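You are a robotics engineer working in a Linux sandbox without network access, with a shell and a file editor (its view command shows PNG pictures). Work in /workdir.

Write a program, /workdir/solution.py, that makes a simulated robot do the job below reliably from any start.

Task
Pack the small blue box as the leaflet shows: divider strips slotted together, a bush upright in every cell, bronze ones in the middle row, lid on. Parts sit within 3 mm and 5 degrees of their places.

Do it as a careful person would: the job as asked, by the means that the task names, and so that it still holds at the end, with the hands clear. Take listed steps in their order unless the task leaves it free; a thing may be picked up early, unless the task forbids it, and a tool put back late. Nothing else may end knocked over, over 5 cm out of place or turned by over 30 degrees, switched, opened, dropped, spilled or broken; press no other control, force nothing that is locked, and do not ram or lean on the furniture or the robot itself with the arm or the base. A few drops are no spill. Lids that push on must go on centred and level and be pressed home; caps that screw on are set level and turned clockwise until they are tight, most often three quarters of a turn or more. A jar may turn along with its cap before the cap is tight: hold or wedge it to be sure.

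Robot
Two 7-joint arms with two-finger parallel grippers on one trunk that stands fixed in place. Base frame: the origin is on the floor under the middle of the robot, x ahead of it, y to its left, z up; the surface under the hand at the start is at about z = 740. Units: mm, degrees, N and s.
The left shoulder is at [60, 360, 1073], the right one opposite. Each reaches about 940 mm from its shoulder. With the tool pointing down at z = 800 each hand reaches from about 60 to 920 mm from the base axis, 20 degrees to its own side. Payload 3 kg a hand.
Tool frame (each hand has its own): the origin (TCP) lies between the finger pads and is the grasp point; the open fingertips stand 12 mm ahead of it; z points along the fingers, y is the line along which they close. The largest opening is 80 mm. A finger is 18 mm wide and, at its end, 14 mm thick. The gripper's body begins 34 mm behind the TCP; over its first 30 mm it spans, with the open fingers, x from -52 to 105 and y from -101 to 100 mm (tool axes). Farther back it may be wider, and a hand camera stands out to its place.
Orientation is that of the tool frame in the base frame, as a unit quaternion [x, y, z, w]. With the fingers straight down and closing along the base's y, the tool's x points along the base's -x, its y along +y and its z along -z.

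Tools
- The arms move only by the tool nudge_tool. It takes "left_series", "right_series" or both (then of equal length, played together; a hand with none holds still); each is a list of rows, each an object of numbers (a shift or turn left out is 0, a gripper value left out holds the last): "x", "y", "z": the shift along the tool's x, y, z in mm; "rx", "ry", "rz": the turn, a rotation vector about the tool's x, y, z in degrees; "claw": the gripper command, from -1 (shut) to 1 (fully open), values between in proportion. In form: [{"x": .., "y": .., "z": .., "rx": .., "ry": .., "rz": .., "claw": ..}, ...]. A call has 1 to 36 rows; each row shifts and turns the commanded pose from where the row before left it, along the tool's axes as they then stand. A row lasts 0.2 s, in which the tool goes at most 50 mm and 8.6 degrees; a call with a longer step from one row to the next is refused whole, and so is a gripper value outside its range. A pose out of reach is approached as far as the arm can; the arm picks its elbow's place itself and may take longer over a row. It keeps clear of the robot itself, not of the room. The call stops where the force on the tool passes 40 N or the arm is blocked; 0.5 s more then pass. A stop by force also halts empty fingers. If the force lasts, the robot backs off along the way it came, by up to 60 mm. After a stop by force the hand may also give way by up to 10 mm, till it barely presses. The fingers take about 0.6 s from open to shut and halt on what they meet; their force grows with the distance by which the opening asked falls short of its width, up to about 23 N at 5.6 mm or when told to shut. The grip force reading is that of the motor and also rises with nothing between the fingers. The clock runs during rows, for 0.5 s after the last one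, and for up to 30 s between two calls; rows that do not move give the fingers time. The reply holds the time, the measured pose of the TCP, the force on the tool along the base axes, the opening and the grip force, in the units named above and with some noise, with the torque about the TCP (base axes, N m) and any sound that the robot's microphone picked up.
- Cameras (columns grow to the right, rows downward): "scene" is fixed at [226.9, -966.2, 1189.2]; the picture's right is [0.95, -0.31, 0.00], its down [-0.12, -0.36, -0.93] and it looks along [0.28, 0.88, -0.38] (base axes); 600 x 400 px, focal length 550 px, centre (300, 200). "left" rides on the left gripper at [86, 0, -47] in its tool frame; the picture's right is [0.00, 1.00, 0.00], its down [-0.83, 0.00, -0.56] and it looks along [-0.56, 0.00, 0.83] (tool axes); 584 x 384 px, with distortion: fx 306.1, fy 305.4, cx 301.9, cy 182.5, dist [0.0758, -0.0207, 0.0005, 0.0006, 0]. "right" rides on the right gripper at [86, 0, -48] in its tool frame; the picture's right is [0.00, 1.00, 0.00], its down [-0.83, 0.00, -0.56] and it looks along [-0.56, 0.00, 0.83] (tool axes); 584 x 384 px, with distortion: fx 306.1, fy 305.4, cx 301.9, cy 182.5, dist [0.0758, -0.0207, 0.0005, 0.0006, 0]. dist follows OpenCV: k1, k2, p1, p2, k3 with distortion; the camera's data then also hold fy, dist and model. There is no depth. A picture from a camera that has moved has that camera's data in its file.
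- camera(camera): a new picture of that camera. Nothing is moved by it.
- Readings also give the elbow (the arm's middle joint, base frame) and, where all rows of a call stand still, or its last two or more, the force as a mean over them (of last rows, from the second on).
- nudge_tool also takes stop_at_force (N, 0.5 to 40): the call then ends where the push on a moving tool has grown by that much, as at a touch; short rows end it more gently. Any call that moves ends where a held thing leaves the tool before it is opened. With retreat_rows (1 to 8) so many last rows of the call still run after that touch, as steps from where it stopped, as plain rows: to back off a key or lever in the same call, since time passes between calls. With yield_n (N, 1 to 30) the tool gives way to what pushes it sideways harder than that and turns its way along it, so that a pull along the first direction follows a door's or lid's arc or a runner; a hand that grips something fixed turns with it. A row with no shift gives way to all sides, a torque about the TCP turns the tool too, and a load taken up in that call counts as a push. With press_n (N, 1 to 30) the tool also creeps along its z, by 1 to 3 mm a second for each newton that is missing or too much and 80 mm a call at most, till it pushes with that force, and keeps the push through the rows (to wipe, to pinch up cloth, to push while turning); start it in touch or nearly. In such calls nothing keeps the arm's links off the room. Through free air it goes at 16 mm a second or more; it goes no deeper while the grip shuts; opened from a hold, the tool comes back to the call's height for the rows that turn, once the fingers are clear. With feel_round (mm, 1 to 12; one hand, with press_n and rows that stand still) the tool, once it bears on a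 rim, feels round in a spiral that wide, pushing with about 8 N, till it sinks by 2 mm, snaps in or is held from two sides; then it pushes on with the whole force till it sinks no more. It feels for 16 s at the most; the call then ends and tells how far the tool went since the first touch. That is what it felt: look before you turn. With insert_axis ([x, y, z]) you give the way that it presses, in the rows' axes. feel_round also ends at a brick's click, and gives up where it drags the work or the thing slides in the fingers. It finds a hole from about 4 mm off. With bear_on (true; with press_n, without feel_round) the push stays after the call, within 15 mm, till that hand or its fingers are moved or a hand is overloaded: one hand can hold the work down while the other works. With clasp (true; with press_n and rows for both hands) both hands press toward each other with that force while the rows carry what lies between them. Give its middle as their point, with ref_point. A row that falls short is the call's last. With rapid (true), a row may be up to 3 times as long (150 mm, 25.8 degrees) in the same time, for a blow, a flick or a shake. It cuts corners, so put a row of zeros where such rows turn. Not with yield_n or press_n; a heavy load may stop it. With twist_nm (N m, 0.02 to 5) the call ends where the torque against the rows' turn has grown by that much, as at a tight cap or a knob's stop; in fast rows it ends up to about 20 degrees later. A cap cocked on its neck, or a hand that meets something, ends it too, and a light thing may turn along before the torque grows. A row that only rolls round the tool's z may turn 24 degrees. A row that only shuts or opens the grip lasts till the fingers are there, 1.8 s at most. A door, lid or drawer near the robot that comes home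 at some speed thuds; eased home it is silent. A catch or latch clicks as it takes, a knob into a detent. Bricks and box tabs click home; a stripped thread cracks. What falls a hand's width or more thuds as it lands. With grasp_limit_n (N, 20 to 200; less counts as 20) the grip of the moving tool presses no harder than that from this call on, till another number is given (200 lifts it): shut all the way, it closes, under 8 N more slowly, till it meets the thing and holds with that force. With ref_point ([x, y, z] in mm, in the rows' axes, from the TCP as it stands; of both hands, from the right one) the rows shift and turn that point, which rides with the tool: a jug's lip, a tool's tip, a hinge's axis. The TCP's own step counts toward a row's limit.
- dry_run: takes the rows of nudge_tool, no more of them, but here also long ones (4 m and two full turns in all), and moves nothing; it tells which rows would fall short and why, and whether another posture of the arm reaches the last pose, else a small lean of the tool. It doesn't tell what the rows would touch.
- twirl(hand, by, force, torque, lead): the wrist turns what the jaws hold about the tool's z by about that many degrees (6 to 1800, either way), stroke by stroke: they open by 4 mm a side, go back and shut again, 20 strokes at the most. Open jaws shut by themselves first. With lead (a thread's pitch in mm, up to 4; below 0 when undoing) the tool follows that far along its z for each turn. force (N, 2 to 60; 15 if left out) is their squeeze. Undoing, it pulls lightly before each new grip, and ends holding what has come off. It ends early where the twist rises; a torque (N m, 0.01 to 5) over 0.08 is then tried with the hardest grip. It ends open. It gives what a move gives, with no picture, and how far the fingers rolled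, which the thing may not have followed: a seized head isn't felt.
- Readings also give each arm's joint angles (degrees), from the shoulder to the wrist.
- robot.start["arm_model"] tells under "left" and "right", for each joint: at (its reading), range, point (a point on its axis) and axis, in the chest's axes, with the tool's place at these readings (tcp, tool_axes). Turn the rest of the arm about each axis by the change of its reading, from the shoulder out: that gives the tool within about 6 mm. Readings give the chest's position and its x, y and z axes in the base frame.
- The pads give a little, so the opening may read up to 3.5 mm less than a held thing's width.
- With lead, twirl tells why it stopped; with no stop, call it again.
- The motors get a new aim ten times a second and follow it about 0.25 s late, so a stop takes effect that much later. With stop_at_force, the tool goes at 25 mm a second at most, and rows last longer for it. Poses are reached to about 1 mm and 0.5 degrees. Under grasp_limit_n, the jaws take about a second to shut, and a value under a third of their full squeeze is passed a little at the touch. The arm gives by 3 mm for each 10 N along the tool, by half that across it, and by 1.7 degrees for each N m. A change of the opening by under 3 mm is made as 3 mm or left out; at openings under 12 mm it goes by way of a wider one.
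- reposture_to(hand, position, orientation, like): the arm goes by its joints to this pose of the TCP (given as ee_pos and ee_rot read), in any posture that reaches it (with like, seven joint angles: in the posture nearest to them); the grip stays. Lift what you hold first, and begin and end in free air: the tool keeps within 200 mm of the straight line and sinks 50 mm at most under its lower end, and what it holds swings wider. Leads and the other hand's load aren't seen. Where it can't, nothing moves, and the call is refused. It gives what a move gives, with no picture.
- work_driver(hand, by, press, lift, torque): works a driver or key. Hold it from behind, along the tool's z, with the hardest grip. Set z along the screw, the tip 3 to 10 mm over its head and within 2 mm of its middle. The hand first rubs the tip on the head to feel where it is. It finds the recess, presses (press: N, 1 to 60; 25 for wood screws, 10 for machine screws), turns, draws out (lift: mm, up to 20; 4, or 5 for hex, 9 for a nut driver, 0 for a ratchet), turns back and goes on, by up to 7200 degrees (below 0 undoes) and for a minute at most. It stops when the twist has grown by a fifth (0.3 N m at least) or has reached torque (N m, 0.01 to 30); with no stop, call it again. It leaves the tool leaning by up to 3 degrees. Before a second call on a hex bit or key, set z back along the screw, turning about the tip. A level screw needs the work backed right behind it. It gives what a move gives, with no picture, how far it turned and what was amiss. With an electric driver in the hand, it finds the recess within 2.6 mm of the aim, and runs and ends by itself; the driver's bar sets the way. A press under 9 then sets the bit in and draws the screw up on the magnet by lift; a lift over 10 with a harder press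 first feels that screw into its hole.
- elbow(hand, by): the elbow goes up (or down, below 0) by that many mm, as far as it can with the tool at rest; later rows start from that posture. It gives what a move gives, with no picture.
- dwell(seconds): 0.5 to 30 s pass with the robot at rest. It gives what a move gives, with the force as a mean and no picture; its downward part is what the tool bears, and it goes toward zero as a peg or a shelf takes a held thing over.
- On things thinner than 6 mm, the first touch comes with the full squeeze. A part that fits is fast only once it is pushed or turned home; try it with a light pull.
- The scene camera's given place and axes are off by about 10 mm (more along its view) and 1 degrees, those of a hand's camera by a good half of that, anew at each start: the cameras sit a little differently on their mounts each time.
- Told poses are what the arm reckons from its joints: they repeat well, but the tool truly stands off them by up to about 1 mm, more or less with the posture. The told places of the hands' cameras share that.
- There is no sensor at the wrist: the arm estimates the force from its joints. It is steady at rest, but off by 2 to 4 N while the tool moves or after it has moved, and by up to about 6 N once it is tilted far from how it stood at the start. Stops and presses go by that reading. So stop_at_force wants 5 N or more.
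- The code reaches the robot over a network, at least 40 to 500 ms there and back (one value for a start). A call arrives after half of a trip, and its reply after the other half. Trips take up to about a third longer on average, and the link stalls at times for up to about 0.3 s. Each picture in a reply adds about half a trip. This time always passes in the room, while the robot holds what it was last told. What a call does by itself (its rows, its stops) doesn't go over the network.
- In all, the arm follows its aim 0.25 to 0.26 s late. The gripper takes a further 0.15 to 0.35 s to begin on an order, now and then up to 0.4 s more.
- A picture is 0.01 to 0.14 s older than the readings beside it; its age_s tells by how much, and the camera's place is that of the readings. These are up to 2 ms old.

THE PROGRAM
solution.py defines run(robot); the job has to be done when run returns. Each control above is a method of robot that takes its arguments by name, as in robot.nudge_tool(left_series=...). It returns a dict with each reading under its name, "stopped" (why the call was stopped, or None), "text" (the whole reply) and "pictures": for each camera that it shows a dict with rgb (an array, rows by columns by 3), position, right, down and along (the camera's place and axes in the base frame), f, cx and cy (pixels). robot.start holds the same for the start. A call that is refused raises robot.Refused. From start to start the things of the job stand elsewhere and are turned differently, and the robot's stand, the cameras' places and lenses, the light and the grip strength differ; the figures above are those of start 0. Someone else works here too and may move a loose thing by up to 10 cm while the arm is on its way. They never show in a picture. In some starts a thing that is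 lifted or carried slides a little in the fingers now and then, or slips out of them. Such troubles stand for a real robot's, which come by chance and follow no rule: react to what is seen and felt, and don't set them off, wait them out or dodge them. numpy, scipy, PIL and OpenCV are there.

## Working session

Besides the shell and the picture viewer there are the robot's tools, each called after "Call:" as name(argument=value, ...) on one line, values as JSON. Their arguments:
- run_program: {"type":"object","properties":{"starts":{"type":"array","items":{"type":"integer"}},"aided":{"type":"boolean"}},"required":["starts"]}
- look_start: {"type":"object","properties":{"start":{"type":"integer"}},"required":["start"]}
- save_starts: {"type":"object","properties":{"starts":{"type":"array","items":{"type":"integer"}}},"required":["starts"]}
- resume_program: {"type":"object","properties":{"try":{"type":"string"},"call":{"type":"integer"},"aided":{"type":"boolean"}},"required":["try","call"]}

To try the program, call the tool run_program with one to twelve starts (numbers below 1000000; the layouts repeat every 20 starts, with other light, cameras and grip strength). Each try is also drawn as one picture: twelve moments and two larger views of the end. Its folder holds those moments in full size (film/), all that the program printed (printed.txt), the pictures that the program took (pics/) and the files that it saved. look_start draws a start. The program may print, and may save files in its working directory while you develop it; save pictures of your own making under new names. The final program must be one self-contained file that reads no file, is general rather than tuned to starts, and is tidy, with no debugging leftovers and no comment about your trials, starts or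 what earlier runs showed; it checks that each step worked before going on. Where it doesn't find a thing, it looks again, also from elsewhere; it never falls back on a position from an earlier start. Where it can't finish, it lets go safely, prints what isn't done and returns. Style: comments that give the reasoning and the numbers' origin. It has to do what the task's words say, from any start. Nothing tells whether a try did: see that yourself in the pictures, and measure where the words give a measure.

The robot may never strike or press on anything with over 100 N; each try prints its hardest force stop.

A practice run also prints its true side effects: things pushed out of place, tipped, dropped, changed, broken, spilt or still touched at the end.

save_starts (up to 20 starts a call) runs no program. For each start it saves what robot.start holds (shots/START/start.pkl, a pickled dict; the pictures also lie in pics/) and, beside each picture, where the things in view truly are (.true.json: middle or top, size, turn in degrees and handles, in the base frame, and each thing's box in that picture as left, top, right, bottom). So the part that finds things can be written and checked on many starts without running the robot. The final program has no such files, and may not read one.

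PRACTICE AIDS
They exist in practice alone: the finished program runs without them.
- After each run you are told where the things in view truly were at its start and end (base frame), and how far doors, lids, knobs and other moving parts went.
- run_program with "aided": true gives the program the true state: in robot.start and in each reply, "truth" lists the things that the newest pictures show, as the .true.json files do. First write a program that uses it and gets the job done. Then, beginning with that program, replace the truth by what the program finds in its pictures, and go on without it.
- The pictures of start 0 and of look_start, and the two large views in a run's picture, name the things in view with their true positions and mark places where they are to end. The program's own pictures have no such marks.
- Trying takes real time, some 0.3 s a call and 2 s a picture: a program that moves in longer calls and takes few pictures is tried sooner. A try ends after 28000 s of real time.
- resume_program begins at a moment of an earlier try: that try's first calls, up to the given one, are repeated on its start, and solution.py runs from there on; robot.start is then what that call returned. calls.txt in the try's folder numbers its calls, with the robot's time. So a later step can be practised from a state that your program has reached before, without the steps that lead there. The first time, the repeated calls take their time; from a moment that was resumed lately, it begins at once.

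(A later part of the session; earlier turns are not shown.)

```bash
cd /workdir; cat dev/stray.py; cat dev/tail.py
```

```text
# ---------------------------------------------------------------------------- fallen bushes

class Stray:
    """A fallen bush: its centre, its axis (level or upward) and how surely it was seen."""

    def __init__(self, centre, axis, quality=0.0):
        self.centre, self.axis, self.quality = centre, axis if axis[2] >= 0 else -axis, quality

    @property
    def tilt(self):
        return np.degrees(np.arccos(min(self.axis[2], 1.0)))


def tube_edges():
    """What shows of a bush whose z leans toward the eye and whose x points to it."""
    half = BUSH_HEIGHT / 2 - 0.5
    far = Edges.circle(BUSH_OUT, -half, 1, 24)
    front = far.points[:, 0] > 0
    return Edges.join(
        [Edges.circle(radius, half, 1, 20) for radius in (BUSH_OUT, BUSH_IN)]
        + [Edges(far.points[front], far.along[front], far.outward[front])]
        + [Edges.line([0, y, 3 - half], [0, y, half - 3], [0, y, 0], 4.0)
           for y in (-BUSH_OUT, BUSH_OUT)])


TUBE_EDGES = tube_edges()

# The attitudes that are tried: lying on the bench, and any way at all on top of the box.
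LEVEL_AXES = np.array([heading(a) for a in range(0, 180, 12)])
ALL_AXES = np.vstack([LEVEL_AXES] + [
    [turn("z", a) @ turn("y", tilt) @ UP for a in np.arange(count) * 360 / count]
    for tilt, count in ((0, 1), (15, 6), (35, 14), (52, 19), (70, 23))])


def tube_frames(centre, axes, eye):
    """For each axis, the frame in which TUBE_EDGES are the edges seen from the eye."""
    axes = axes * np.where(axes @ (eye - centre) < 0, -1, 1)[:, None]
    across = np.cross(axes, eye - centre)
    across /= np.linalg.norm(across, axis=1)[:, None] + 1e-9
    return np.stack([np.cross(across, axes), across, axes], -1)


def edge_maps(view):
    """For each of 8 directions, how clearly an edge runs that way near each pixel (0 to 1).

    What the picture doesn't show gets 0.25, as much as a guess would.
    """
    image = cv2.GaussianBlur(np.log(view.rgb + 15), (0, 0), 0.8)
    du, dv = (cv2.Sobel(image, -1, *order) / 8 for order in ((1, 0), (0, 1)))
    doubled = ((du + 1j * dv) ** 2).mean(-1)      # so that opposite slopes add up
    strength, clear = np.minimum(np.sqrt(np.abs(doubled)) / 0.04, 1), view.clear()
    maps = []
    for k in range(8):
        along = np.maximum(-np.cos(np.angle(doubled) - k * np.pi / 4), 0) ** 2
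        spread = cv2.GaussianBlur(cv2.dilate(strength * along, np.ones((3, 3))), (0, 0), 1.2)
        maps.append(np.pad(np.where(clear, spread, 0.25), 1, constant_values=0.25))
    return np.array(maps, np.float32)


def tube_scores(maps, centres, axes):
    """For neighbouring centres (rows) and for axes (columns), how well a bush's edges show."""
    middle = centres.mean(0)
    total = np.zeros((len(centres), len(axes)))
    for view, layers in maps.items():
        frames = tube_frames(middle, axes, view.camera.p).transpose(0, 2, 1)
        points = view.project(middle + TUBE_EDGES.points @ frames)
        run = view.project(middle + (TUBE_EDGES.points + TUBE_EDGES.along) @ frames) - points
        layer = np.round(np.arctan2(run[..., 1], run[..., 0]) * 8 / np.pi).astype(int) % 8
        # Nearby, the bush looks the same but for its size.
        size = view.camera.local(middle)[2] / view.camera.local(centres)[:, 2, None, None]
        shape, places = points - view.project(middle), view.project(centres) + 1.5
        u, v = ((places[:, i, None, None] + size * shape[..., i]).astype(np.int32)
                .clip(0, layers.shape[2 - i] - 1) for i in (0, 1))
        total += layers[layer, v, u].mean(-1)
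    return total / max(len(maps), 2)      # one picture alone proves little


def roughness(views, centre, axis):
    """How much the colour changes along the upper side of a supposed bush, for each 2 mm.

    A real one is smooth that way (under 0.05), unlike the strips and rims in the box (over 0.09).
    """
    side = np.array([[BUSH_OUT * heading(d) + z * UP for z in range(-16, 17, 2)]
                     for d in range(-60, 61, 10)])
    means = []
    for view in views:
        frame, eye = tube_frames(centre, axis[None], view.camera.p)[0], view.camera.p - centre
        points = centre + side @ frame.T
        upper = points[:, 1:, 2] > centre[2] - 5
        if eye @ frame[:, 0] > 0.5 * np.linalg.norm(eye) and upper.mean() > 0.3:
            colours = np.log(view.sample(view.rgb, view.project(points), 0.0) + 15)
            means.append(np.abs(np.diff(colours, axis=1)).max(-1).clip(0, 0.3)[upper].mean())
    return np.median(means) if means else 0.0


def fit_stray(maps, centre, axis):
    """Refine a guess. The quality adds the fit's share to the edges' score, so it is up to 2."""
    shifts = np.stack(np.meshgrid(*[np.arange(-2, 3)] * 3), -1).reshape(-1, 3)
    leans = rotvec([[x, y, 0] for x in range(-8, 9, 4) for y in range(-8, 9, 4)]) @ UP
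    for step in (2.0, 1.5, 1.0):
        first = tube_frames(centre, axis[None], centre + [0.6, 0.8, 0.3])[0]
        scores = tube_scores(maps, centre + step * shifts, leans @ first.T)
        row, column = np.unravel_index(scores.argmax(), scores.shape)
        centre, axis = centre + step * shifts[row], first @ leans[column]
    first = tube_frames(centre, axis[None], centre + [0.6, 0.8, 0.3])[0]

    def moved(x):
        return centre + x[:3], (first @ rotvec([x[3], x[4], 0]) @ UP)[None]

    def place(x, view):
        return Pose(moved(x)[0], tube_frames(*moved(x), view.camera.p)[0])

    fit = Fit(list(maps), place, lambda eye: TUBE_EDGES, any_border, [0] * 5, [3, 3, 3, 8, 8],
              (3, 2), snug=1.2)
    middle, axes = moved(fit.x)
    quality = fit.share + tube_scores(maps, middle[None], axes)[0, 0]
    return Stray(middle, axes[0], quality * (roughness(maps, middle, axes[0]) < 0.06))


def overlap(points, centres, axes):
    """For centres (rows) and axes (columns), how deep the points reach into such a bush."""
    offsets = (points - centres[:, None]).astype(np.float32)
    along = offsets @ axes.T.astype(np.float32)
    radial = np.sqrt(np.maximum((offsets ** 2).sum(-1, keepdims=True) - along ** 2, 0))
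    return np.minimum(BUSH_OUT - radial, BUSH_HEIGHT / 2 - np.abs(along)).max(1)


def find_strays(views, places, heights, axes, supports=None):
    """Likely fallen bushes within 10 mm of the places, the surest first.

    Every attitude is scored on a 3 mm raster and the best are refined. Where supports are
    given, a bush has to rest on some of these points without cutting through any.
    """
    if not places:
        return []
    all_maps = {view: edge_maps(view) for view in views}
    clear = {view: view.clear() for view in views}
    steps, guesses = np.arange(-9.0, 10, 3), []
    for place in places:
        centres = np.array([[place[0] + x, place[1] + y, z]
                            for x in steps for y in steps for z in heights])
        maps = {view: all_maps[view] for view in views
                if view.sees(centres.mean(0)[None], clear[view])[0]}
        scores = tube_scores(maps, centres, axes)
        if supports is not None:
            near = np.argsort(np.linalg.norm(supports[:, :2] - place[:2], axis=1))[:150]
            scores *= np.abs(overlap(supports[near], centres, axes)) < 3.5
        row, column = np.unravel_index(scores.argmax(), scores.shape)
        guesses.append((scores.max(), maps, centres[row], axes[column]))
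    guesses.sort(key=lambda guess: -guess[0])
    strays = [fit_stray(*guess[1:]) for guess in guesses[:16] if guess[0] > 0.3]
    return sorted(strays, key=lambda stray: -stray.quality)


def box_supports(filled):
    """Points on the top edges of the walls, the strips and the bushes at the filled places."""
    x, y = (BOX[:2] - WALL) / 2
    strips = FLOOR + STRIP_HEIGHT
    lines = [([-x, s * y, BOX[2]], [x, s * y, BOX[2]]) for s in (-1, 1)]
    lines += [([s * x, -y, BOX[2]], [s * x, y, BOX[2]]) for s in (-1, 1)]
    lines += [([-x, s * PITCH, strips], [x, s * PITCH, strips]) for s in (-0.5, 0.5)]
    lines += [([s * PITCH, -y, strips], [s * PITCH, y, strips]) for s in (-1, 0, 1)]
    return np.vstack([Edges.line(a, b, UP, 5.0).points for a, b in lines]
                     + [place(Edges.circle(BUSH_OUT - 2, 0, 1, 18).points) for place in filled])


# ==== DEV TAIL
import pickle as _pk, sys as _sys, traceback as _tb, time as _time
np.set_printoptions(precision=1, suppress=True, linewidth=200)
_LOG = open("log.txt", "w"); _V = []; _T = [0.0]
def _log(*a): print("%6.1f" % _T[0], *a, file=_LOG); _LOG.flush()
def _who():
    f = _sys._getframe(2); o = []
    while f and len(o) < 3:
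        if f.f_code.co_name not in ("w", "go", "move", "<listcomp>", "<genexpr>"): o.append(f.f_code.co_name)
        f = f.f_back
    return "<".join(o)
def _ps(p):
    if isinstance(p, Pose): return "P%s r%s" % (p.p, Rotation.from_matrix(p.R).as_euler("ZYX", degrees=True))
    return str(p)[:200]
class _Rob:
    def __init__(s, r): s.r = r; s.start = r.start; s.Refused = r.Refused; s.truth = None
    def camera(s, **k):
        r = s.r.camera(**k); s.pic = r["pictures"][k["camera"]]; s.truth = r.get("truth"); return r
    def __getattr__(s, n):
        def f(**k):
            r = getattr(s.r, n)(**k); _T[0] = r.get("time_s", _T[0])
            h = k.get("hand") or ("left" if "left_series" in k else "right")
            rows = k.get(h + "_series", [])
            if h + "_ee_pos" in r:
                _log(" ", h[0].upper(), _who(), len(rows), np.array(r[h + "_ee_pos"]), "w", r[h + "_gripper_width"], "F", np.array(r[h + "_ft_force"]), "q", np.round(r[h + "_joint angles"]).astype(int), "STOP" if r["stopped"] else "")
            for l in r["text"].split("\n"):
                if l.strip() and not l.startswith(("left_", "right_", "chest", "time_s", "truth")) and "joints allow" not in l: _log("     >>", l[:300])
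            return r
        return f
_look = Arm.look
def _look2(s):
    v = _look(s)
    pic = dict(s.robot.pic); pic["rgb"] = cv2.imencode(".png", pic["rgb"])[1]
    _V.append(dict(who=_who(), h=s.name, pic=pic, opening=s.opening, err=(s.camera_error.p, s.camera_error.R), mount=(s.mount.p, s.mount.R), table=s.table, balance=s.balance, truth=s.robot.truth, t=_T[0]))
    _log("LOOK", len(_V) - 1, s.name, _who()); return v
Arm.look = _look2
_fit = Fit.__init__; _F = []
def _fit2(s, *a, **k): _fit(s, *a, **k); _F.append(s)
Fit.__init__ = _fit2
def _wrapfn(n):
    f = globals()[n]
    def w(*a, **k):
        del _F[:]; r = f(*a, **k)
        _log("   ", n, _ps(r), *(["x", _F[-1].x, "share %.2f n %d" % (_F[-1].share, _F[-1].count)] if _F else [])); return r
    globals()[n] = w
for _n in ("fit_box", "calibrate", "fit_strip", "held_strip", "held_bush", "held_lid", "fit_lid", "centre_rack", "spot_box", "spot_rack"):
    if _n in globals(): _wrapfn(_n)
_stock = Job.take_stock
def _stock2(s, *a, **k):
    r = _stock(s, *a, **k)
    _log("STOCK", [(b.kind[0], *np.round(b.middle).astype(int).tolist(), round(b.tint, 2)) for b in s.bushes], [k for k, p in s.strips], _ps(s.lid), "cells", "".join(b.kind[0] if b else "-" for b in s.cells), s.divided); return r
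Job.take_stock = _stock2
_near = Job.strays_near
def _near2(s, views, places):
    r = _near(s, views, places)
    _log("STRAYS", len(places), [(round(float(k.quality), 2), *np.round(k.centre).astype(int).tolist(), round(k.tilt)) for k in r[:4]]); return r
Job.strays_near = _near2
_insp = Job.inspect
def _insp2(s, *a):
    r = _insp(s, *a)
    _log("CELLS", " ".join("%s%.1f" % (b.kind[0], apart(b.middle, p.p)) if b else "-" for b, (_, p) in zip(s.cells, BUSH_PLACES))); return r
Job.inspect = _insp2
_chk = Job.check_lid
def _chk2(s):
    _chk(s); _log("LID", s.closed, _ps((s.box * LID_PLACE).inverse() * s.lid))
Job.check_lid = _chk2
def _exc(s, *a): Exception.__init__(s, *a); _log("!!!", type(s).__name__, *a)
Setback.__init__ = _exc
_run = run
def run(robot):
    t = _time.time()
    try: _run(_Rob(robot))
    except Exception: _log(_tb.format_exc()); print(_tb.format_exc()[-500:])
    _pk.dump(_V, open("views.pkl", "wb")); print("t", _T[0], "real", round(_time.time() - t), "looks", len(_V))
```

```bash
cd /workdir; sed -n 1,430p dev/p3.py
```

```text
# ---------------------------------------------------------------------------- arms

# The gripper's body with its camera, in the tool frame (from the task), and the wrist behind it.
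HAND_LOW, HAND_HIGH = np.array([-52, -101, -300]), np.array([105, 101, -34])
HAND = np.array([[x, y, z] for x in (-52, 105) for y in (-101, 101) for z in (-34, -64)]
                + [[x, y, -270] for x in (-60, 60) for y in (-60, 60)])
FINGERTIP = 12.0          # ahead of the TCP
CLEAR = TABLE + 105       # with the TCP this high, what it holds is 25 above the box


class Arm:
    """One arm, moved to absolute poses."""

    def __init__(self, robot, name):
        self.robot, self.name = robot, name
        self.side = 1 if name == "left" else -1
        self.shoulder = np.array([60.0, self.side * 360.0, 1073.0])
        self.camera_error, self.calibrated = Pose(np.zeros(3), np.eye(3)), False
        self.balance, self.table = np.ones(3), TABLE
        self.read(robot.start)
        self.aim = self.pose      # rows count from the commanded pose, not from the measured one
        self.origin = None        # the pose and opening with which the held thing was taken
        self.mounts = []
        self.note_mount(View(robot.start["pictures"][name], self))

    def read(self, reply):
        self.pose = Pose(reply[self.name + "_ee_pos"],
                         Rotation.from_quat(reply[self.name + "_ee_rot"]).as_matrix())
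        self.opening = reply[self.name + "_gripper_width"]
        self.joints = reply[self.name + "_joint angles"]

    def note_mount(self, view):
        """The camera's told place on the hand; the median evens out the readings' rounding."""
        self.mounts.append(self.pose.inverse() * view.told)
        first = self.mounts[0].R
        self.mount = Pose(np.median([m.p for m in self.mounts], 0), first @ rotvec(
            np.median([as_rotvec(first.T @ m.R) for m in self.mounts], 0)))

    def look(self):
        view = View(self.robot.camera(camera=self.name)["pictures"][self.name], self)
        self.note_mount(view)
        return view

    def wrist(self, pose):
        """The last joint's turn from the middle of its range (164 degrees to either side)."""
        return wrap(tool_yaw(pose) - bearing(pose.p - self.shoulder) + 45 * self.side)

    def slack(self, pose):
        """How far, in mm or degrees, a pose is from the limits of the arm's reach.

        By the arm model, the wrist lies 207 behind the TCP and 88 beside the tool's axis, and
        the elbow lets it be 213 to 719 from the shoulder.
        """
        axis = pose.R[:, 2]
        back = self.shoulder - (pose.p - 207 * axis)
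        along = back @ axis
        stretch = np.hypot(np.linalg.norm(back - along * axis) - 88, along)
        return min(710 - stretch, stretch - 220, 152 - abs(self.wrist(pose)))

    def path(self, start, goal, step):
        """Poses a row apart; the hand turns the way round that its last joint allows."""
        yaws = [bearing(p.p - self.shoulder) + self.wrist(p) - 45 * self.side
                for p in (start, goal)]
        first, last = (turn("z", -yaw) @ p.R for yaw, p in zip(yaws, (start, goal)))
        tip, spin, shift = as_rotvec(first.T @ last), yaws[1] - yaws[0], goal.p - start.p
        count = int(max(np.linalg.norm(shift) / step, (abs(spin) + np.linalg.norm(tip)) / 8)) + 1
        return [Pose(start.p + t * shift, turn("z", yaws[0] + t * spin) @ first @ rotvec(t * tip))
                for t in np.arange(1, count + 1) / count]

    def move(self, *goals, opening=None, step=45.0, **options):
        """Go through the goals in straight lines. Returns False if the move was stopped."""
        poses = [self.aim]
        for goal in goals:
            # A row of rest at each corner keeps the lagging arm from cutting it.
            poses += self.path(poses[-1], goal, step) + [goal]
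        for first in range(0, len(poses) - 1, 36):
            part, rows = poses[first:first + 37], []
            for a, b in zip(part, part[1:]):
                shift = a.inverse() * b
                rows.append(dict(zip(("x", "y", "z", "rx", "ry", "rz"),
                                     map(float, [*shift.p, *as_rotvec(shift.R)]))))
                if opening is not None:
                    rows[-1]["claw"] = float(opening) / 40 - 1
            reply = self.robot.nudge_tool(**{self.name + "_series": rows}, **options)
            self.read(reply)
            if reply["stopped"]:
                straight = np.linalg.norm(as_rotvec(part[0].R.T @ part[-1].R)) < 2
                self.aim = Pose(self.pose.p, part[-1].R if straight else self.pose.R)
                return False
            # The readings scatter by 0.5 mm; leaning on them a little stops any drift.
            error = part[-1].inverse() * self.pose
            self.aim = part[-1].nudged([*0.4 * error.p, *0.3 * as_rotvec(error.R)])
        return True

    def go(self, *goals, opening=None, step=45.0):
        """A move through free air, which has to arrive, with its load if it has one."""
        for _ in range(2):
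            arrived = self.move(*goals, opening=opening, step=step)
            if self.origin is not None and self.opening < 1:
                self.origin = None
                raise Setback(f"a part slipped out of the {self.name} hand")
            if not arrived:
                raise Setback(f"the {self.name} arm was stopped on its way")
            goals = goals[-1:]
            if np.linalg.norm(self.pose.p - goals[0].p) < 1.5:
                return
        if np.linalg.norm(self.pose.p - goals[0].p) > 4:
            raise Setback(f"the {self.name} arm fell short")

    def travel(self, goal, opening=None):
        """Up to a safe height if need be, across, and down to the goal; gently with a load."""
        rise, sink = CLEAR - self.aim.p[2], CLEAR - goal.p[2]
        self.go(*[self.aim.raised(rise)] * int(rise > 3), *[goal.raised(sink)] * int(sink > 3),
                goal, opening=opening, step=45.0 if self.origin is None else 35.0)

    def lower(self, goal, force=8.0):
        """Down to the goal, feeling for a touch. Returns how far above it the hand stopped."""
        if self.move(goal, step=3.0, stop_at_force=force):
            return 0.0
        return max(self.pose.p[2] - goal.p[2], 0.0)

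    def lift(self, by):
        self.go(self.aim.raised(by), step=15.0)

    def grip(self, opening):
        """Open or shut the fingers; a jolt as they meet a thing can stop them early."""
        row = {"claw": float(opening) / 40 - 1}
        for _ in range(3):
            reply = self.robot.nudge_tool(**{self.name + "_series": [row]})
            self.read(reply)
            if not reply["stopped"]:
                break
            self.aim = self.pose
        return self.opening

    def take(self, tool, above, opening, widths, name):
        """Come down by touch from that far above and shut on a thing of such a width."""
        self.go(tool.raised(above))
        if self.lower(tool) > 2.5:
            raise Setback(f"a finger met something on its way to the {name}")
        if not widths[0] < self.grip(0) < widths[1]:
            self.grip(opening)
            raise Setback(f"the fingers missed the {name}")
        self.origin = tool, opening

    def let_go(self, rise):
        opening, self.origin = self.origin[1], None
        self.grip(opening)
        self.lift(rise)

    def set_down(self, tool):
        """Stand the load on the bench or in the rack, by touch."""
        self.travel(tool.raised(25))
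        self.lower(tool.raised(-1.5))
        self.let_go(50)

    def back_off(self):
        """After a setback: straight up, and whatever is still held goes back where it was."""
        self.move(self.aim.raised(max(CLEAR - self.aim.p[2], 0)), step=15.0)
        if self.origin is not None and self.opening > 1:
            self.set_down(self.origin[0])
        self.origin = None

    @property
    def flipped(self):
        """The shoulder can swing half round as the upper arm passes the vertical. The arm is
        then near the end of its first joint, and its calibration no longer holds."""
        return max(abs(self.joints[0]), abs(self.joints[2])) > 100

    def park(self):
        rest = tool_pose([580, self.side * 480, 1000], 0)
        self.move(self.aim.raised(max(CLEAR + 30 - self.aim.p[2], 0)), rest)
        if self.flipped or apart(self.pose.p, rest.p) > 5:
            self.read(self.robot.reposture_to(
                hand=self.name, position=rest.p.tolist(), orientation=[0, 1, 0, 0],
                like=[13 * self.side, 15, 0, 110, 0, 55, 13 * self.side]))
            self.aim = self.pose


# ---------------------------------------------------------------------------- grips

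STRIP_DEPTH = 20.0        # the fingertips reach this far down a strip, 3 short of the rack
BUSH_DEPTH = 19.0         # and this far into a bore, which leaves room for a slide
BUSH_DROP = BUSH_DEPTH - 6.5    # a seated bush stands 8 above the strips, which stop the finger
PINCH = 14.4              # from a bush's axis to the middle between fingers that pinch its wall
NARROW = 14.0             # the opening with which a finger fits into a bore or between strips
STRIP_WIDTHS = 1.2, 3.3   # openings that go with a strip, less the pads' give
WALL_WIDTHS = 4.0, 9.0    # and with a bush's wall, whose curve the flat inner pad bridges

# A bush topples at atan(18 / 20) = 42 degrees, so one that is set down leaning by 28 rights
# itself. The hand has to tip by the other 62, which is all that its body's corner allows.
MOST_PITCH = 62.0


def strip_grip(kind):
    """The tool in a strip's frame. A long one is taken off-centre, so that its end is in view."""
    return tool_pose([-15.0 * (kind == "long"), 0, FINGERTIP - STRIP_DEPTH], 0)


def bush_grip(side, pitch=0.0):
    """The tool in the frame of a bush's rim, pinching its wall on the +y or -y side."""
    return tool_pose([0, side * PINCH, FINGERTIP - BUSH_DEPTH], 0, pitch)


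def lid_grip(yaw, pitch=0.0):
    return tool_pose([0, 0, HANDLE_TOP + FINGERTIP - 13.0], yaw, pitch)


def cell_tools(place, grip):
    """The tool poses with which a bush, held by that grip, fits into the cell at that place.

    The outer finger needs a corner where four cells meet: it passes between the neighbours.
    """
    return [place.spun(d - bearing(grip.p)) * grip for d in (45, 135, 225, 315)
            if (np.abs(place.p + 31 * heading(d))[:2] < BOX[:2] / 2 - 20).all()]


def hand_clear(tool, obstacles):
    local = tool.local(obstacles)
    return not ((local > HAND_LOW - 6) & (local < HAND_HIGH + 6)).all(1).any()


def stray_grips(stray, obstacles):
    """Ways to take a fallen bush: the tool's pose, the width gripped, how far the fingertips
    pass the bush's widest part, and the hand's pitch that stands it up (None if none does).

    It is taken across its diameter near one end. Where something stands beside it, it can be
    taken by the top of its two ends, which only serves to move it into the open.
    """
    azimuth, level = bearing(stray.axis), stray.tilt > 80
    ways = []
    for yaw in range(0, 360, 30) if stray.tilt < 12 else (azimuth, azimuth + 180):
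        axis = -stray.axis if level and stray.axis @ heading(yaw) > 0 else stray.axis
        ways.append((yaw, stray.centre + 11 * axis, 2 * BUSH_OUT, axis))
    if level:
        ways += [(azimuth + d, stray.centre + 13 * UP, BUSH_HEIGHT, np.zeros(3)) for d in (-90, 90)]
    for pitch in (0, -15, 15):
        for yaw, point, width, axis in ways:
            tool = tool_pose(point, yaw, pitch).nudged([0, 0, 9 - FINGERTIP, 0, 0, 0])
            x, y, z = tool.local(obstacles).T
            # The fingers open by 5 a side and are 16 thick, more toward their roots.
            under = (np.abs(x) < 12) & (np.abs(y) < width / 2 + 23 + 0.7 * np.maximum(-8 - z, 0))
            rise = max(FINGERTIP + 1.5 - z[under & (np.abs(y) > 13)].min(initial=99), 0)
            tool, bite = tool.nudged([0, 0, -rise, 0, 0, 0]), 9 - rise + 9 * axis[2]
            # Friction still holds a round side a little short of its widest part.
            if bite > (-4 if axis.any() else 5) and hand_clear(tool, obstacles):
                lean = np.degrees(np.arctan2(axis @ tool.R[:, 0], -axis @ tool.R[:, 2]))
                stands = axis.any() and -30 < lean < 96
                yield tool, width, bite, min(lean / 90, 1) * MOST_PITCH if stands else None


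# ---------------------------------------------------------------------------- the job

PATIENCE = 10             # fresh starts without a part going in, before the job is given up


class Job:
    """What is known of the bench, and the steps that pack the box."""

    def __init__(self, robot):
        self.left, self.right = Arm(robot, "left"), Arm(robot, "right")
        self.active = None
        self.bench = self.box = self.rack = self.lid = None
        self.clutter = np.zeros((0, 3))      # where the bench isn't bare
        self.strips = []                     # kind and pose of each strip in the rack
        self.bushes = []                     # upright on the bench
        self.strays, self.duds = [], []      # fallen bushes, and places where none turned out
        self.divided = [False] * len(STRIP_PLACES)
        self.cells = [None] * len(BUSH_PLACES)
        self.redone = set()                  # cells whose bush has been taken out once
        self.surveys = self.futile = 0       # in all, and since the last part went in
        self.surveyed = self.inspected = self.full = self.closed = False

    # ------------------------------------------------------------------------ getting about

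    def use(self, arm):
        """One hand works at a time; the other waits at its side."""
        if self.active not in (None, arm):
            self.active.park()
        self.active = arm
        return arm

    def slack(self, arm, pose):
        """Room to spare at a pose and above it: in the arm's reach and to the leaflet."""
        above = Pose(at(pose.p, max(CLEAR, pose.p[2])), pose.R)
        return min(arm.slack(pose), arm.slack(above), self.bench.leaflet_gap(pose(HAND)) - 5)

    @staticmethod
    def merit(arm, pose, room):
        """Room counts up to 25 mm; beyond that, the less the wrist has to turn the better."""
        return min(room, 25) - abs(arm.wrist(pose) - arm.wrist(arm.aim)) / 30

    def best(self, arm, poses):
        """The best of the poses within reach, or None."""
        return max((pose for pose in poses if self.slack(arm, pose) > 0), default=None,
                   key=lambda pose: self.merit(arm, pose, self.slack(arm, pose)))

    def circle(self, arm, point, distance):
        """Pictures of a point from up to four sides and tilts, spread over the wrist's range."""
        ahead = bearing(point - arm.shoulder) - 45 * arm.side + 15 * (self.surveys % 3 - 1)
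        views = []
        for swing, pitch in ((-110, 0), (-35, -12), (35, 20), (110, 0)):
            poses = [tool_pose(point, ahead + swing * share, pitch + more)
                     for share in (1, 0.7, 0.4) for more in (0, -10, -20)]
            # The point is to lie a little above the picture's middle, clear of the fingers.
            poses = [pose.shifted(-pose.R @ (arm.mount.p + distance * np.array([-0.48, 0, 0.877])))
                     for pose in poses]
            pose = next((pose for pose in poses if self.slack(arm, pose) > 0), None)
            if pose is not None:
                self.use(arm).travel(pose, 80)
                views.append(arm.look())
        return views

    def obstacles(self, but=None):
        """Points on top of the things that are known to stand on the bench."""
        parts = [self.box(box_supports([place for _, place in BUSH_PLACES]))]
        parts += [Edges.circle(BUSH_OUT, BUSH_HEIGHT, 1, 24).points + at(bush.middle, TABLE)
                  for bush in self.bushes if bush is not but]
        rack = [STRIP_LENGTH["long"], RACK[1], RACK_TOP] if self.strips else RACK
        for thing, (x, y, z) in ((self.rack, rack), (self.lid, [*LID, HANDLE_TOP])):
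            if thing is not None:
                parts.append(thing(Grid((-x / 2, -y / 2), (x / 2 + 4, y / 2 + 4), 8.0)
                                   .points(z).reshape(-1, 3)))
        return np.vstack(parts)

    # ------------------------------------------------------------------------ finding things

    def sweep(self):
        """Twelve overlapping pictures of the bench from 300 above it, each time from new places."""
        shift = 25 * (self.surveys > 1) * heading(137 * self.surveys)
        rows, views = ((430, 25), (570, 25), (700, 15)), []
        for arm, columns in ((self.left, (90, 330)), (self.right, (-130, -400))):
            for y, way in zip(columns, (1, -1)):
                for x, pitch in rows[::way]:
                    self.use(arm).travel(tool_pose(shift + [x, y, 1030], 0, pitch), 80)
                    views.append(arm.look())
            balance(arm, views[-6:])
        return views

    def survey(self):
        """Find everything afresh: the box and what is in it, the parts, and what has fallen."""
        self.surveys, self.futile = self.surveys + 1, self.futile + 1
        views = self.sweep()
        self.bench = self.bench or Bench(views)
        box = spot_box(views, self.bench)
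        if box is not None:
            # The box is the same turned half round; its frame has to stay as it was.
            self.box = box.spun(180) if self.box and box.R[0] @ self.box.R[0] < 0 else box
        elif self.box is None:
            raise Setback("the box wasn't found")
        near = [] if self.full else self.inspect(views)
        if not self.left.calibrated:
            self.measure_box(self.left, views)
        self.take_stock(views)
        if not self.full and len(self.bushes) < self.cells.count(None):
            self.seek_strays(views, near)
        self.surveyed = True

    def measure_box(self, arm, sweep=()):
        """Look at the box from all round; an arm's first such look calibrates its camera."""
        views = self.circle(arm, at(self.box.p, TABLE + 30), 200)
        if len(views) < 2:
            raise Setback("the box is too far away to be looked at")
        if arm.calibrated:
            box = fit_box(views, self.box)
        else:
            box = calibrate(arm, views + [view for view in sweep if view.arm is arm], self.box)
        if box is None:
            raise Setback("the pictures of the box don't agree")
        self.box, arm.calibrated = box, True
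        return views

    def inspect(self, sweep=()):
        """Read from pictures which strips and bushes are in the box."""
        views = self.measure_box(self.right, sweep)
        self.divided = [done or strip_in_box(views, kind, self.box * place)
                        for done, (kind, place) in zip(self.divided, STRIP_PLACES)]
        if all(self.divided):
            self.cells = read_cells(views, self.box, self.cells)
        self.inspected = True
        return views

    def see_box(self, views, load=None):
        """Follow the box's small shifts in pictures taken close above it."""
        box = fit_box(views, self.box, load)
        if box is None or apart(box.p, self.box.p) > 5:
            self.active.lift(70)
            box = fit_box([self.active.look()], self.box, load)
        if box is None or apart(box.p, self.box.p) > 8:
            raise Setback("the box isn't where it was")
        self.box = box

    def in_open(self, point):
        """Whether a bush could stand here: before the leaflet, not in the box or on the rack."""
        point = at(point, TABLE)
        return (self.bench.leaflet_gap(point) > 0 and all(
            (np.abs(thing.local(point))[:2] > size[:2] / 2 + 8).any()
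            for thing, size in ((self.box, BOX), (self.rack, RACK))))

    def sight_bushes(self, view, low, high):
        found = spot_bushes(view, low, high, view.arm.table + BUSH_HEIGHT)
        return [bush for bush in found if self.in_open(bush.middle)]

    def take_stock(self, views):
        """Find the rack, the lid and the upright bushes in a sweep's pictures."""
        if self.rack is None:
            # Only a rack with strips in it is easily told from the bench, so it is remembered.
            self.rack = spot_rack(views, self.bench)
            self.strips = strips_in_rack(views, self.rack)
        self.lid = spot_lid(views, self.bench)
        self.bushes = merge_bushes([
            bush for view in views for bush in
            self.sight_bushes(view, view.camera.p[:2] - [170, 260], view.camera.p[:2] + [270, 260])])
        bare, _ = BENCH.share(views, TABLE + BUSH_OUT, is_bench)
        self.clutter = BENCH.points(TABLE + BOX[2])[::4, ::4][gaussian_filter(bare, 3)[::4, ::4] < 0.7]
        self.strays = []

    def strays_near(self, views, places):
        """Fallen bushes near the places, on the bench or on top of the box."""
        over = [p for p in places if (np.abs(self.box.local(p))[:2] < BOX[:2] / 2).all()]
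        filled = [place for (_, place), bush in zip(BUSH_PLACES, self.cells) if bush]
        # A bush wedged in a cell has its centre 42 above the bench, one on another's rim 64.
        strays = find_strays(views, over, self.box.p[2] + np.arange(40, 66, 4), ALL_AXES,
                             self.box(box_supports(filled)))
        beside = [p for p in places if self.in_open(p)
                  and all(apart(p, bush.middle) > BUSH_OUT + 8 for bush in self.bushes)]
        strays += find_strays(views, beside, [TABLE + BUSH_OUT], LEVEL_AXES)
        for stray in strays:
```

```bash
cd /workdir; sed -n 431,850p dev/p3.py
```

```text
            stray.quality -= 0.08 * sum(apart(dud, stray.centre) < 20 for dud in self.duds)
        # Real ones score 1.35 to 1.85; chance likenesses seldom pass 1.3.
        return sorted((s for s in strays if s.quality > 1.27), key=lambda s: -s.quality)

    def seek_strays(self, sweep, near):
        """A bush is missing: search what isn't bare bench, and the top of the box."""
        cells = np.unique(np.round(self.clutter / 20) * 20, axis=0)
        strays = self.strays_near(sweep, [
            p for p in cells if self.bench.margin(p) > 5 and self.in_open(p)])
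        if all(self.divided):
            strays += self.strays_near(near, [
                self.box([x, y, 0]) for x in range(-80, 81, 20) for y in range(-60, 61, 20)])
        for stray in sorted(strays, key=lambda stray: -stray.quality):
            if len(self.strays) < 3 and all(apart(stray.centre, s.centre) > 25 for s in self.strays):
                self.strays.append(stray)

    # ------------------------------------------------------------------------ strips

    def pick_strip(self, kind):
        """Take a strip of that kind from the rack; returns its entry in the list."""
        arm, grip = self.use(self.left), strip_grip(kind)
        options = [(self.best(arm, [entry[1].spun(d) * grip for d in (0, 180)]), entry)
                   for entry in self.strips if entry[0] == kind]
        for tool, entry in options:
            for back, height in ((25, 150), (45, 180)) if tool else ():
                arm.travel(Pose(at(entry[1].p, TABLE + height), tool.R)
                           .nudged([back, 0, 0, 0, 0, 0]), NARROW)
                view, guess = arm.look(), tool * grip.inverse()
                rack = centre_rack(view, self.rack)
                strip = fit_strip(view, kind, Pose(at(guess.p, arm.table + RACK_TOP), guess.R))
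                if rack is not None and strip is not None:
                    # The strips stand about centred in the rack.
                    self.rack, strip = rack, strip.nudged([strip.local(rack.p)[0], 0, 0, 0, 0, 0])
                    arm.take(strip * grip, STRIP_DEPTH + 8, NARROW, STRIP_WIDTHS, "strip")
                    arm.lift(50)
                    return entry
        self.rack = None
        raise Setback(f"no {kind} strip was found in the rack")

    def set_strip(self, index):
        arm, (kind, place) = self.left, STRIP_PLACES[index]
        entry, held = self.pick_strip(kind), strip_grip(kind).inverse()
        tool = self.best(arm, [self.box * place.spun(d) * held.inverse() for d in (0, 180)])
        place, load = self.box.inverse() * tool * held, held(strip_body(kind))
        # The guides take about a millimetre of error, so the box is measured from two heights
        # and the strip's own seat in the fingers as well.
        arm.travel(tool.raised(85))
        high = arm.look()
        self.see_box([high], load)
        arm.go((self.box * place * held.inverse()).raised(50))
        low = arm.look()
        self.see_box([high, low], load)
        tool = self.box * place * (held_strip(low, kind, held) or held).inverse()
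        arm.go(tool.raised(46))
        # A strip that slid touches the floor some mm early; one that catches stops 16 or more high.
        if arm.lower(tool.raised(0.5)) > 9:
            raise Setback("the strip caught on its way in")
        self.strips.remove(entry)
        arm.let_go(90)
        view = arm.look()
        self.see_box([view])
        if fit_strip(view, kind, self.box * place, (8, 3)) is None:
            raise Setback("the strip wasn't seen in its place")
        self.divided[index], self.futile = True, 0

    # ------------------------------------------------------------------------ bushes

    def finger_room(self, bush, tool, obstacles):
        """The gap between the outer finger, opened narrowly, and whatever stands near."""
        side = np.sign(tool.local(at(bush.middle, tool.p[2]))[1])
        finger = tool([[x, -side * y, FINGERTIP] for x in (-9, 0, 9) for y in (7, 15, 23)])
        return min(distances(obstacles, point).min() for point in finger)

    def bush_pick(self, arm, bush, grips):
        """The best tool pose for taking a bush by one of the grips, and that grip; or None."""
        rim, obstacles = at(bush.middle, arm.table + BUSH_HEIGHT), self.obstacles(bush)
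        obstacles = obstacles[np.argsort(distances(obstacles, rim))[:200]]
        options = []
        for grip in grips:
            for yaw in range(-180, 180, 15):
                tool = Pose.flat(*rim, yaw) * grip
                room = min(self.slack(arm, tool), 2 * (self.finger_room(bush, tool, obstacles) - 5))
                if room > 0:
                    options.append((self.merit(arm, tool, room), tool, grip))
        return max(options, key=lambda option: option[0])[1:] if options else None

    def pick_bush(self, arm, bush, tool):
        """Take a bush after a close look. Returns False if that look calls for another plan."""
        self.use(arm).travel(tool.raised(80), NARROW)
        seen = merge_bushes(self.sight_bushes(arm.look(), bush.middle - 130, bush.middle + 130))
        count, self.bushes = len(self.bushes), seen + [
            old for old in self.bushes if old is not bush
            and all(apart(old.middle, new.middle) > 2 * BUSH_IN for new in seen)]
        if len(self.bushes) < count:
            raise Setback("a bush isn't where it was")
        same = next((new for new in seen if apart(new.middle, bush.middle) < 8), None)
        if same is None or same.kind != bush.kind:
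            return False
        tool = tool.shifted(at(same.middle - bush.middle, 0))
        if self.finger_room(same, tool, self.obstacles(same)) < 2:
            return False
        arm.take(tool, BUSH_DEPTH + 8, NARROW, WALL_WIDTHS, "bush")
        self.bushes.remove(same)
        arm.lift(30)
        return True

    def resting_pose(self, arm, centre, axis, pitch, near, keep_off=()):
        """A tool pose that sets a held bush (centre and axis in the tool frame) on bare bench
        where the right hand reaches it with ease; or None."""
        obstacles = np.vstack([self.obstacles(), self.clutter, *keep_off])
        spots = BENCH.points(arm.table)[::8, ::8].reshape(-1, 3)
        spots = spots[np.abs(distances(spots, self.right.shoulder) - 545) < 195]
        # Steeply tipped, the hand can't point away from the robot: the fifth joint would end.
        swings = np.arange(-60, 121 if pitch > 25 else 300, 20) * -arm.side
        for spot in spots[np.argsort(distances(spots, near))]:
            # There has to be room to take it again, with the hand turned any way.
            if (self.bench.margin(spot) < 60 or self.bench.leaflet_gap(spot) < 95
                    or distances(obstacles, spot).min() < 48):
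                continue
            tools = []
            for swing in swings:
                axes = tool_pose(spot, bearing(spot - arm.shoulder) + swing, pitch).R
                upright = min(abs(axes[2] @ axis), 1.0)
                height = BUSH_HEIGHT / 2 * upright + BUSH_OUT * np.sqrt(1 - upright ** 2)
                tools.append(Pose(spot + height * UP - axes @ centre, axes))
            tool = self.best(arm, [tool for tool in tools if self.slack(arm, tool) > 10
                                   and hand_clear(tool, obstacles)])
            if tool is not None:
                return tool
        return None

    def pinched_rest(self, arm, grip, pitch, near, keep_off=()):
        held = grip.inverse()
        return self.resting_pose(arm, held(-BUSH_HEIGHT / 2 * UP), held.R[:, 2], pitch, near,
                                 keep_off)

    def shift_bush(self, bush, keep_off=()):
        """Stand a bush on a better place, with a leaning hand or the left one if need be."""
        for arm in (self.right, self.left):
            for pitch in (0, 8, -8, 15, -15):
                pick = self.bush_pick(arm, bush, [bush_grip(side, pitch) for side in (-1, 1)])
                rest = pick and self.pinched_rest(arm, pick[1], pitch, bush.middle, keep_off)
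                if rest:
                    if self.pick_bush(arm, bush, pick[0]):
                        arm.set_down(rest)
                        self.bushes.append(
                            Bush((rest * pick[1].inverse()).p[:2], bush.quality, bush.tint))
                    return
        raise Setback("a bush is out of reach")

    def set_bush(self, index):
        arm, (kind, place) = self.right, BUSH_PLACES[index]
        tools = {grip: self.best(arm, [self.box * tool for tool in cell_tools(place, grip)])
                 for grip in (bush_grip(-1), bush_grip(1))}
        bushes = sorted((bush for bush in self.bushes if bush.kind == kind),
                        key=lambda bush: apart(bush.middle, self.box.p))
        if not bushes:
            raise Setback(f"no {kind} bush was found")
        for bush in bushes:
            pick = self.bush_pick(arm, bush, [grip for grip in tools if tools[grip]])
            if pick is not None:
                break
        else:
            self.shift_bush(bushes[self.surveys % len(bushes)])
            return
        if not self.pick_bush(arm, bush, pick[0]):
            return
        grip = pick[1]
        tool = self.box.inverse() * self.best(
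            arm, [self.box * tool for tool in cell_tools(place, grip)])
        self.inspected = False
        arm.travel((self.box * tool).raised(70))
        self.see_box([arm.look()], grip.inverse()(bush_body()))
        arm.go((self.box * tool).raised(58))
        # On a strip's top the bush would stop the hand 20 high.
        if arm.lower((self.box * tool).raised(BUSH_DROP)) > 9:
            raise Setback("the bush caught on its way in")
        arm.let_go(70)
        view = arm.look()
        self.see_box([view])
        rim = self.box(place.p)
        found = spot_bushes(view, rim - 45, rim + 45, rim[2])
        if all(apart(other.middle, rim) > 5 for other in found):
            raise Setback("the bush wasn't seen in its cell")
        self.cells[index], self.futile = Bush(place.p[:2], bush.quality, bush.tint), 0

    def misplaced(self):
        """The cells whose bush is of the wrong kind or near the 3 mm that it may be off."""
        return [index for index, (bush, (kind, place)) in enumerate(zip(self.cells, BUSH_PLACES))
                if bush and (bush.kind != kind or apart(bush.middle, place.p)
                             > (2.9 if index in self.redone else 2.3))]

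    def take_out(self, index):
        """Lift a bush out of its cell by the little that stands above the strips."""
        arm, bush, place = self.use(self.right), self.cells[index], BUSH_PLACES[index][1]
        place = Pose(at(bush.middle, place.p[2]), place.R)
        for grip in (bush_grip(side).raised(BUSH_DROP) for side in (-1, 1)):
            tool = self.best(arm, [self.box * tool for tool in cell_tools(place, grip)])
            rest = tool and self.pinched_rest(arm, grip, 0, self.box.p)
            if rest:
                break
        else:
            raise Setback("a misplaced bush is out of reach")
        self.redone.add(index)
        arm.travel(tool.raised(30), NARROW)
        arm.take(tool, 15, NARROW, WALL_WIDTHS, "bush")
        self.cells[index] = None
        arm.lift(50)
        arm.set_down(rest)
        self.surveyed = False

    def rescue_plans(self, stray, arms):
        """Arm, grip pose, width and resting pose for taking a fallen bush, the best first.

        Standing it up counts most, then a good bite and an upright hand.
        """
        options = []
        for tool, width, bite, pitch in stray_grips(stray, self.obstacles()):
            for arm in (arm for arm in arms if self.slack(arm, tool) > 0):
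                merit = (10 * min(bite, 6) - 1000 * tool.R[2, 2] - 30 * arms.index(arm)
                         + self.merit(arm, tool, self.slack(arm, tool)))
                options.append((merit, arm, tool, width, 0))
                if pitch is not None:
                    options.append((merit + 150, arm, tool, width, pitch))
        for _, arm, tool, width, pitch in sorted(options, key=lambda option: -option[0]):
            rest = self.resting_pose(arm, tool.local(stray.centre), stray.axis @ tool.R, pitch,
                                     stray.centre)
            if rest is not None:
                yield arm, tool, width, rest

    def rescue(self):
        """Stand the likeliest of the fallen bushes up again, or at least get it into the open."""
        guess = self.strays.pop(0).centre
        arms = sorted((self.right, self.left),
                      key=lambda arm: apart(arm.shoulder, guess) + 200 * (arm is self.left))
        strays = self.strays_near(self.circle(arms[0], guess, 170),
                                  [guess + [x, y, 0] for x in (-16, 0, 16) for y in (-16, 0, 16)])
        self.duds.append(guess)
        if not strays:
            return
        # Where a grip has failed before, the next best is taken.
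        tries = sum(apart(dud, guess) < 20 for dud in self.duds)
        plans = list(islice(self.rescue_plans(strays[0], arms), tries))
        if not plans:
            raise Setback("a fallen bush can't be got at")
        arm, tool, width, rest = plans[-1]
        self.use(arm).travel(tool.raised(60), width + 10)
        arm.take(tool, 35, width + 10, (width - 6, width + 2), "fallen bush")
        self.duds.pop()
        arm.lift(50)
        arm.travel(rest.raised(CLEAR + 25 - rest.p[2]))
        arm.set_down(rest)
        arm.travel(tool_pose(at(rest.p, CLEAR + 60), tool_yaw(rest)))
        self.surveyed = False

    # ------------------------------------------------------------------------ box and lid

    def box_slack(self, box):
        """The least room that the hands have in the steps still to do if the box stands there."""
        needs = [(self.left, [place.spun(d) * strip_grip(kind) for d in (0, 180)])
                 for (kind, place), done in zip(STRIP_PLACES, self.divided) if not done]
        needs += [(self.right, cell_tools(place, bush_grip(-1)) + cell_tools(place, bush_grip(1)))
                  for (_, place), bush in zip(BUSH_PLACES, self.cells) if bush is None]
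        needs += [(self.left, [LID_PLACE * lid_grip(d) for d in (0, 180)])]
        return min(max(self.slack(arm, box * tool) for tool in tools) for arm, tools in needs)

    def bring_box_near(self):
        """The hands can't reach all of the box: slide it by a wall, no farther than needed."""
        outline = Grid(-BOX / 2, BOX / 2 + 1, BOX[1] / 9).points(BOX[2]).reshape(-1, 3)

        def way(shift):
            return np.vstack([self.box(outline) + t * shift for t in np.linspace(0.2, 1, 5)])

        def in_way(shift):
            points = way(shift)
            return [b for b in self.bushes if distances(points, b.middle).min() < BUSH_OUT + 12]

        def allowed(shift):
            things = ((self.rack, np.array([STRIP_LENGTH["long"], RACK[1]])), (self.lid, LID))
            return (min(map(self.bench.margin, self.box(outline) + shift)) > 5
                    and all((np.abs(thing.local(way(shift))[:, :2]) > size / 2 + 12).any(1).all()
                            for thing, size in things if thing)
                    and self.box_slack(self.box.shifted(shift)) > 12)

        shifts = [r * heading(d) for r in range(15, 200, 15) for d in range(0, 360, 15)]
        shifts.sort(key=lambda shift: np.linalg.norm(shift) + 25 * len(in_way(shift)))
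        shift = next(filter(allowed, shifts), None)
        if shift is None:
            raise Setback("the box can't be brought within reach")
        if in_way(shift):
            self.shift_bush(in_way(shift)[0], [way(shift)])
            return
        # The fingers straddle a wall beside an empty cell, half-way between its guides.
        x, y = (BOX[:2] - WALL) / 2
        walls = [(s * x, 0, 90) for s in (-1, 1)] + [
            (u * PITCH / 2, s * y, 0) for u in (-1, 1) for s in (-1, 1)]
        grips = [tool_pose([x, y, BOX[2]], yaw + d) for x, y, yaw in walls for d in (0, 180)
                 if all(apart(bush.middle, (x, y)) > 30 for bush in self.cells if bush)]

        def room(arm, tool):
            gap = min((apart(bush.middle, tool.p) for bush in self.bushes), default=99) - 46
            return min(self.slack(arm, tool), self.slack(arm, tool.shifted(shift)), gap)

        options = [(room(arm, self.box * grip), arm, grip)
                   for arm in (self.right, self.left) for grip in grips]
        most, arm, grip = max(options, key=lambda option: option[0], default=(0, None, None))
        if most <= 0:
            raise Setback("no wall of the box can be gripped")
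        self.use(arm).travel((self.box * grip).raised(90), NARROW)
        self.see_box([arm.look()])
        arm.take(self.box * grip, 20, NARROW, (1, 5), "box's wall")
        arm.move(arm.aim.shifted(shift), step=5.0, stop_at_force=15)
        self.box = self.box.shifted(at(arm.pose.p - arm.origin[0].p, 0))
        arm.let_go(40)
        self.surveyed = False

    def check_lid(self):
        """Measure a lid that isn't on the bench. One whose skirt rests on a wall stands 4 high."""
        views = self.measure_box(self.left)
        self.lid = fit_lid(views, self.lid)
        if self.lid is None:
            raise Setback("the lid isn't where it was")
        seat = (self.box * LID_PLACE).inverse() * self.lid
        self.closed = (apart(seat.p, (0, 0)) < 2.5 and abs(seat.p[2]) < 2.3
                       and abs(wrap(seat.yaw, 180)) < 2 and seat.R[2, 2] > np.cos(np.radians(2)))

    def set_lid(self):
        self.full = True
        if self.lid is None:
            raise Setback("the lid wasn't found")
        if not on_bench(self.lid):
            self.check_lid()
            if self.closed:
                return
        # Across the handle if the wrist allows; else by its ends, which lets the hand lean.
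        grips = [lid_grip(yaw) for yaw in (0, 180)] + [
            lid_grip(yaw, pitch) for pitch in (0, 8, -8, 15, -15) for yaw in (90, 270)]
        for arm, grip in ((arm, grip) for arm in (self.left, self.right) for grip in grips):
            tool = self.best(arm, [self.box * LID_PLACE.spun(d) * grip for d in (0, 180)])
            if tool is not None and self.slack(arm, self.lid * grip) > 0:
                break
        else:
            raise Setback("the lid is out of reach")
        tool, width = self.box.inverse() * tool, np.ptp(handle_body() @ grip.R[:, 1])
        self.use(arm).travel((self.lid * grip).raised(60), width + 16)
        if on_bench(self.lid):
            self.lid = fit_lid([arm.look()], self.lid)
            if self.lid is None:
                raise Setback("the lid isn't where it was")
        arm.take(self.lid * grip, 20, width + 16, (width - 4, width + 2), "lid")
        arm.lift(30)
        arm.travel((self.box * tool).raised(60))
        self.see_box([arm.look()], grip.inverse()(handle_body()))
        arm.go((self.box * tool).raised(SKIRT + 8))
        arm.lower((self.box * tool).raised(-6), force=15)      # till it is pressed home
        arm.let_go(70)
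        self.lid = self.box * tool * grip.inverse()

    # ------------------------------------------------------------------------ the whole

    def advance(self):
        """Take the next step, going by what is known."""
        if self.active is not None and self.active.flipped:
            self.active.park()
        # A bush that still can't be stood up or found mustn't hold up the others for good;
        # packing them also makes room on the bench.
        kinds = {bush.kind for bush in self.bushes if self.futile > PATIENCE / 2}
        empty = [index for index, bush in enumerate(self.cells) if bush is None]
        ready = [index for index in empty if BUSH_PLACES[index][0] in kinds]
        if not self.surveyed:
            self.survey()
        elif self.full:
            self.set_lid()
        elif self.strays and not (ready and self.in_open(self.strays[0].centre)):
            self.rescue()
        elif self.box_slack(self.box) < (1 if any(self.divided) else 6):
            self.bring_box_near()
        elif not all(self.divided):
            self.set_strip(self.divided.index(False))
        elif self.misplaced():
            self.take_out(self.misplaced()[0])
        elif empty:
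            self.set_bush((ready or empty)[0])
        elif not self.inspected:
            self.inspect()
            self.surveyed = None not in self.cells
        else:
            self.set_lid()

    def undone(self):
        placed = sum(bush is not None for bush in self.cells) - len(self.misplaced())
        return (f"{self.divided.count(False)} strips and {len(self.cells) - placed} bushes "
                "aren't in their places, and the lid isn't on")


def run(robot):
    job, shaken = Job(robot), False
    # The job has some 25 steps; the rest is for putting things right.
    for _ in range(120):
        try:
            if shaken:
                job.active.back_off()
                job.surveyed = shaken = False
            if job.closed or (job.futile >= PATIENCE and not job.surveyed):
                job.active.park()
                break
            job.advance()
        except (Setback, robot.Refused) as setback:
            print("Setback:", setback)
            shaken = True
    print("The box is packed." if job.closed else "Not finished: " + job.undone())
```

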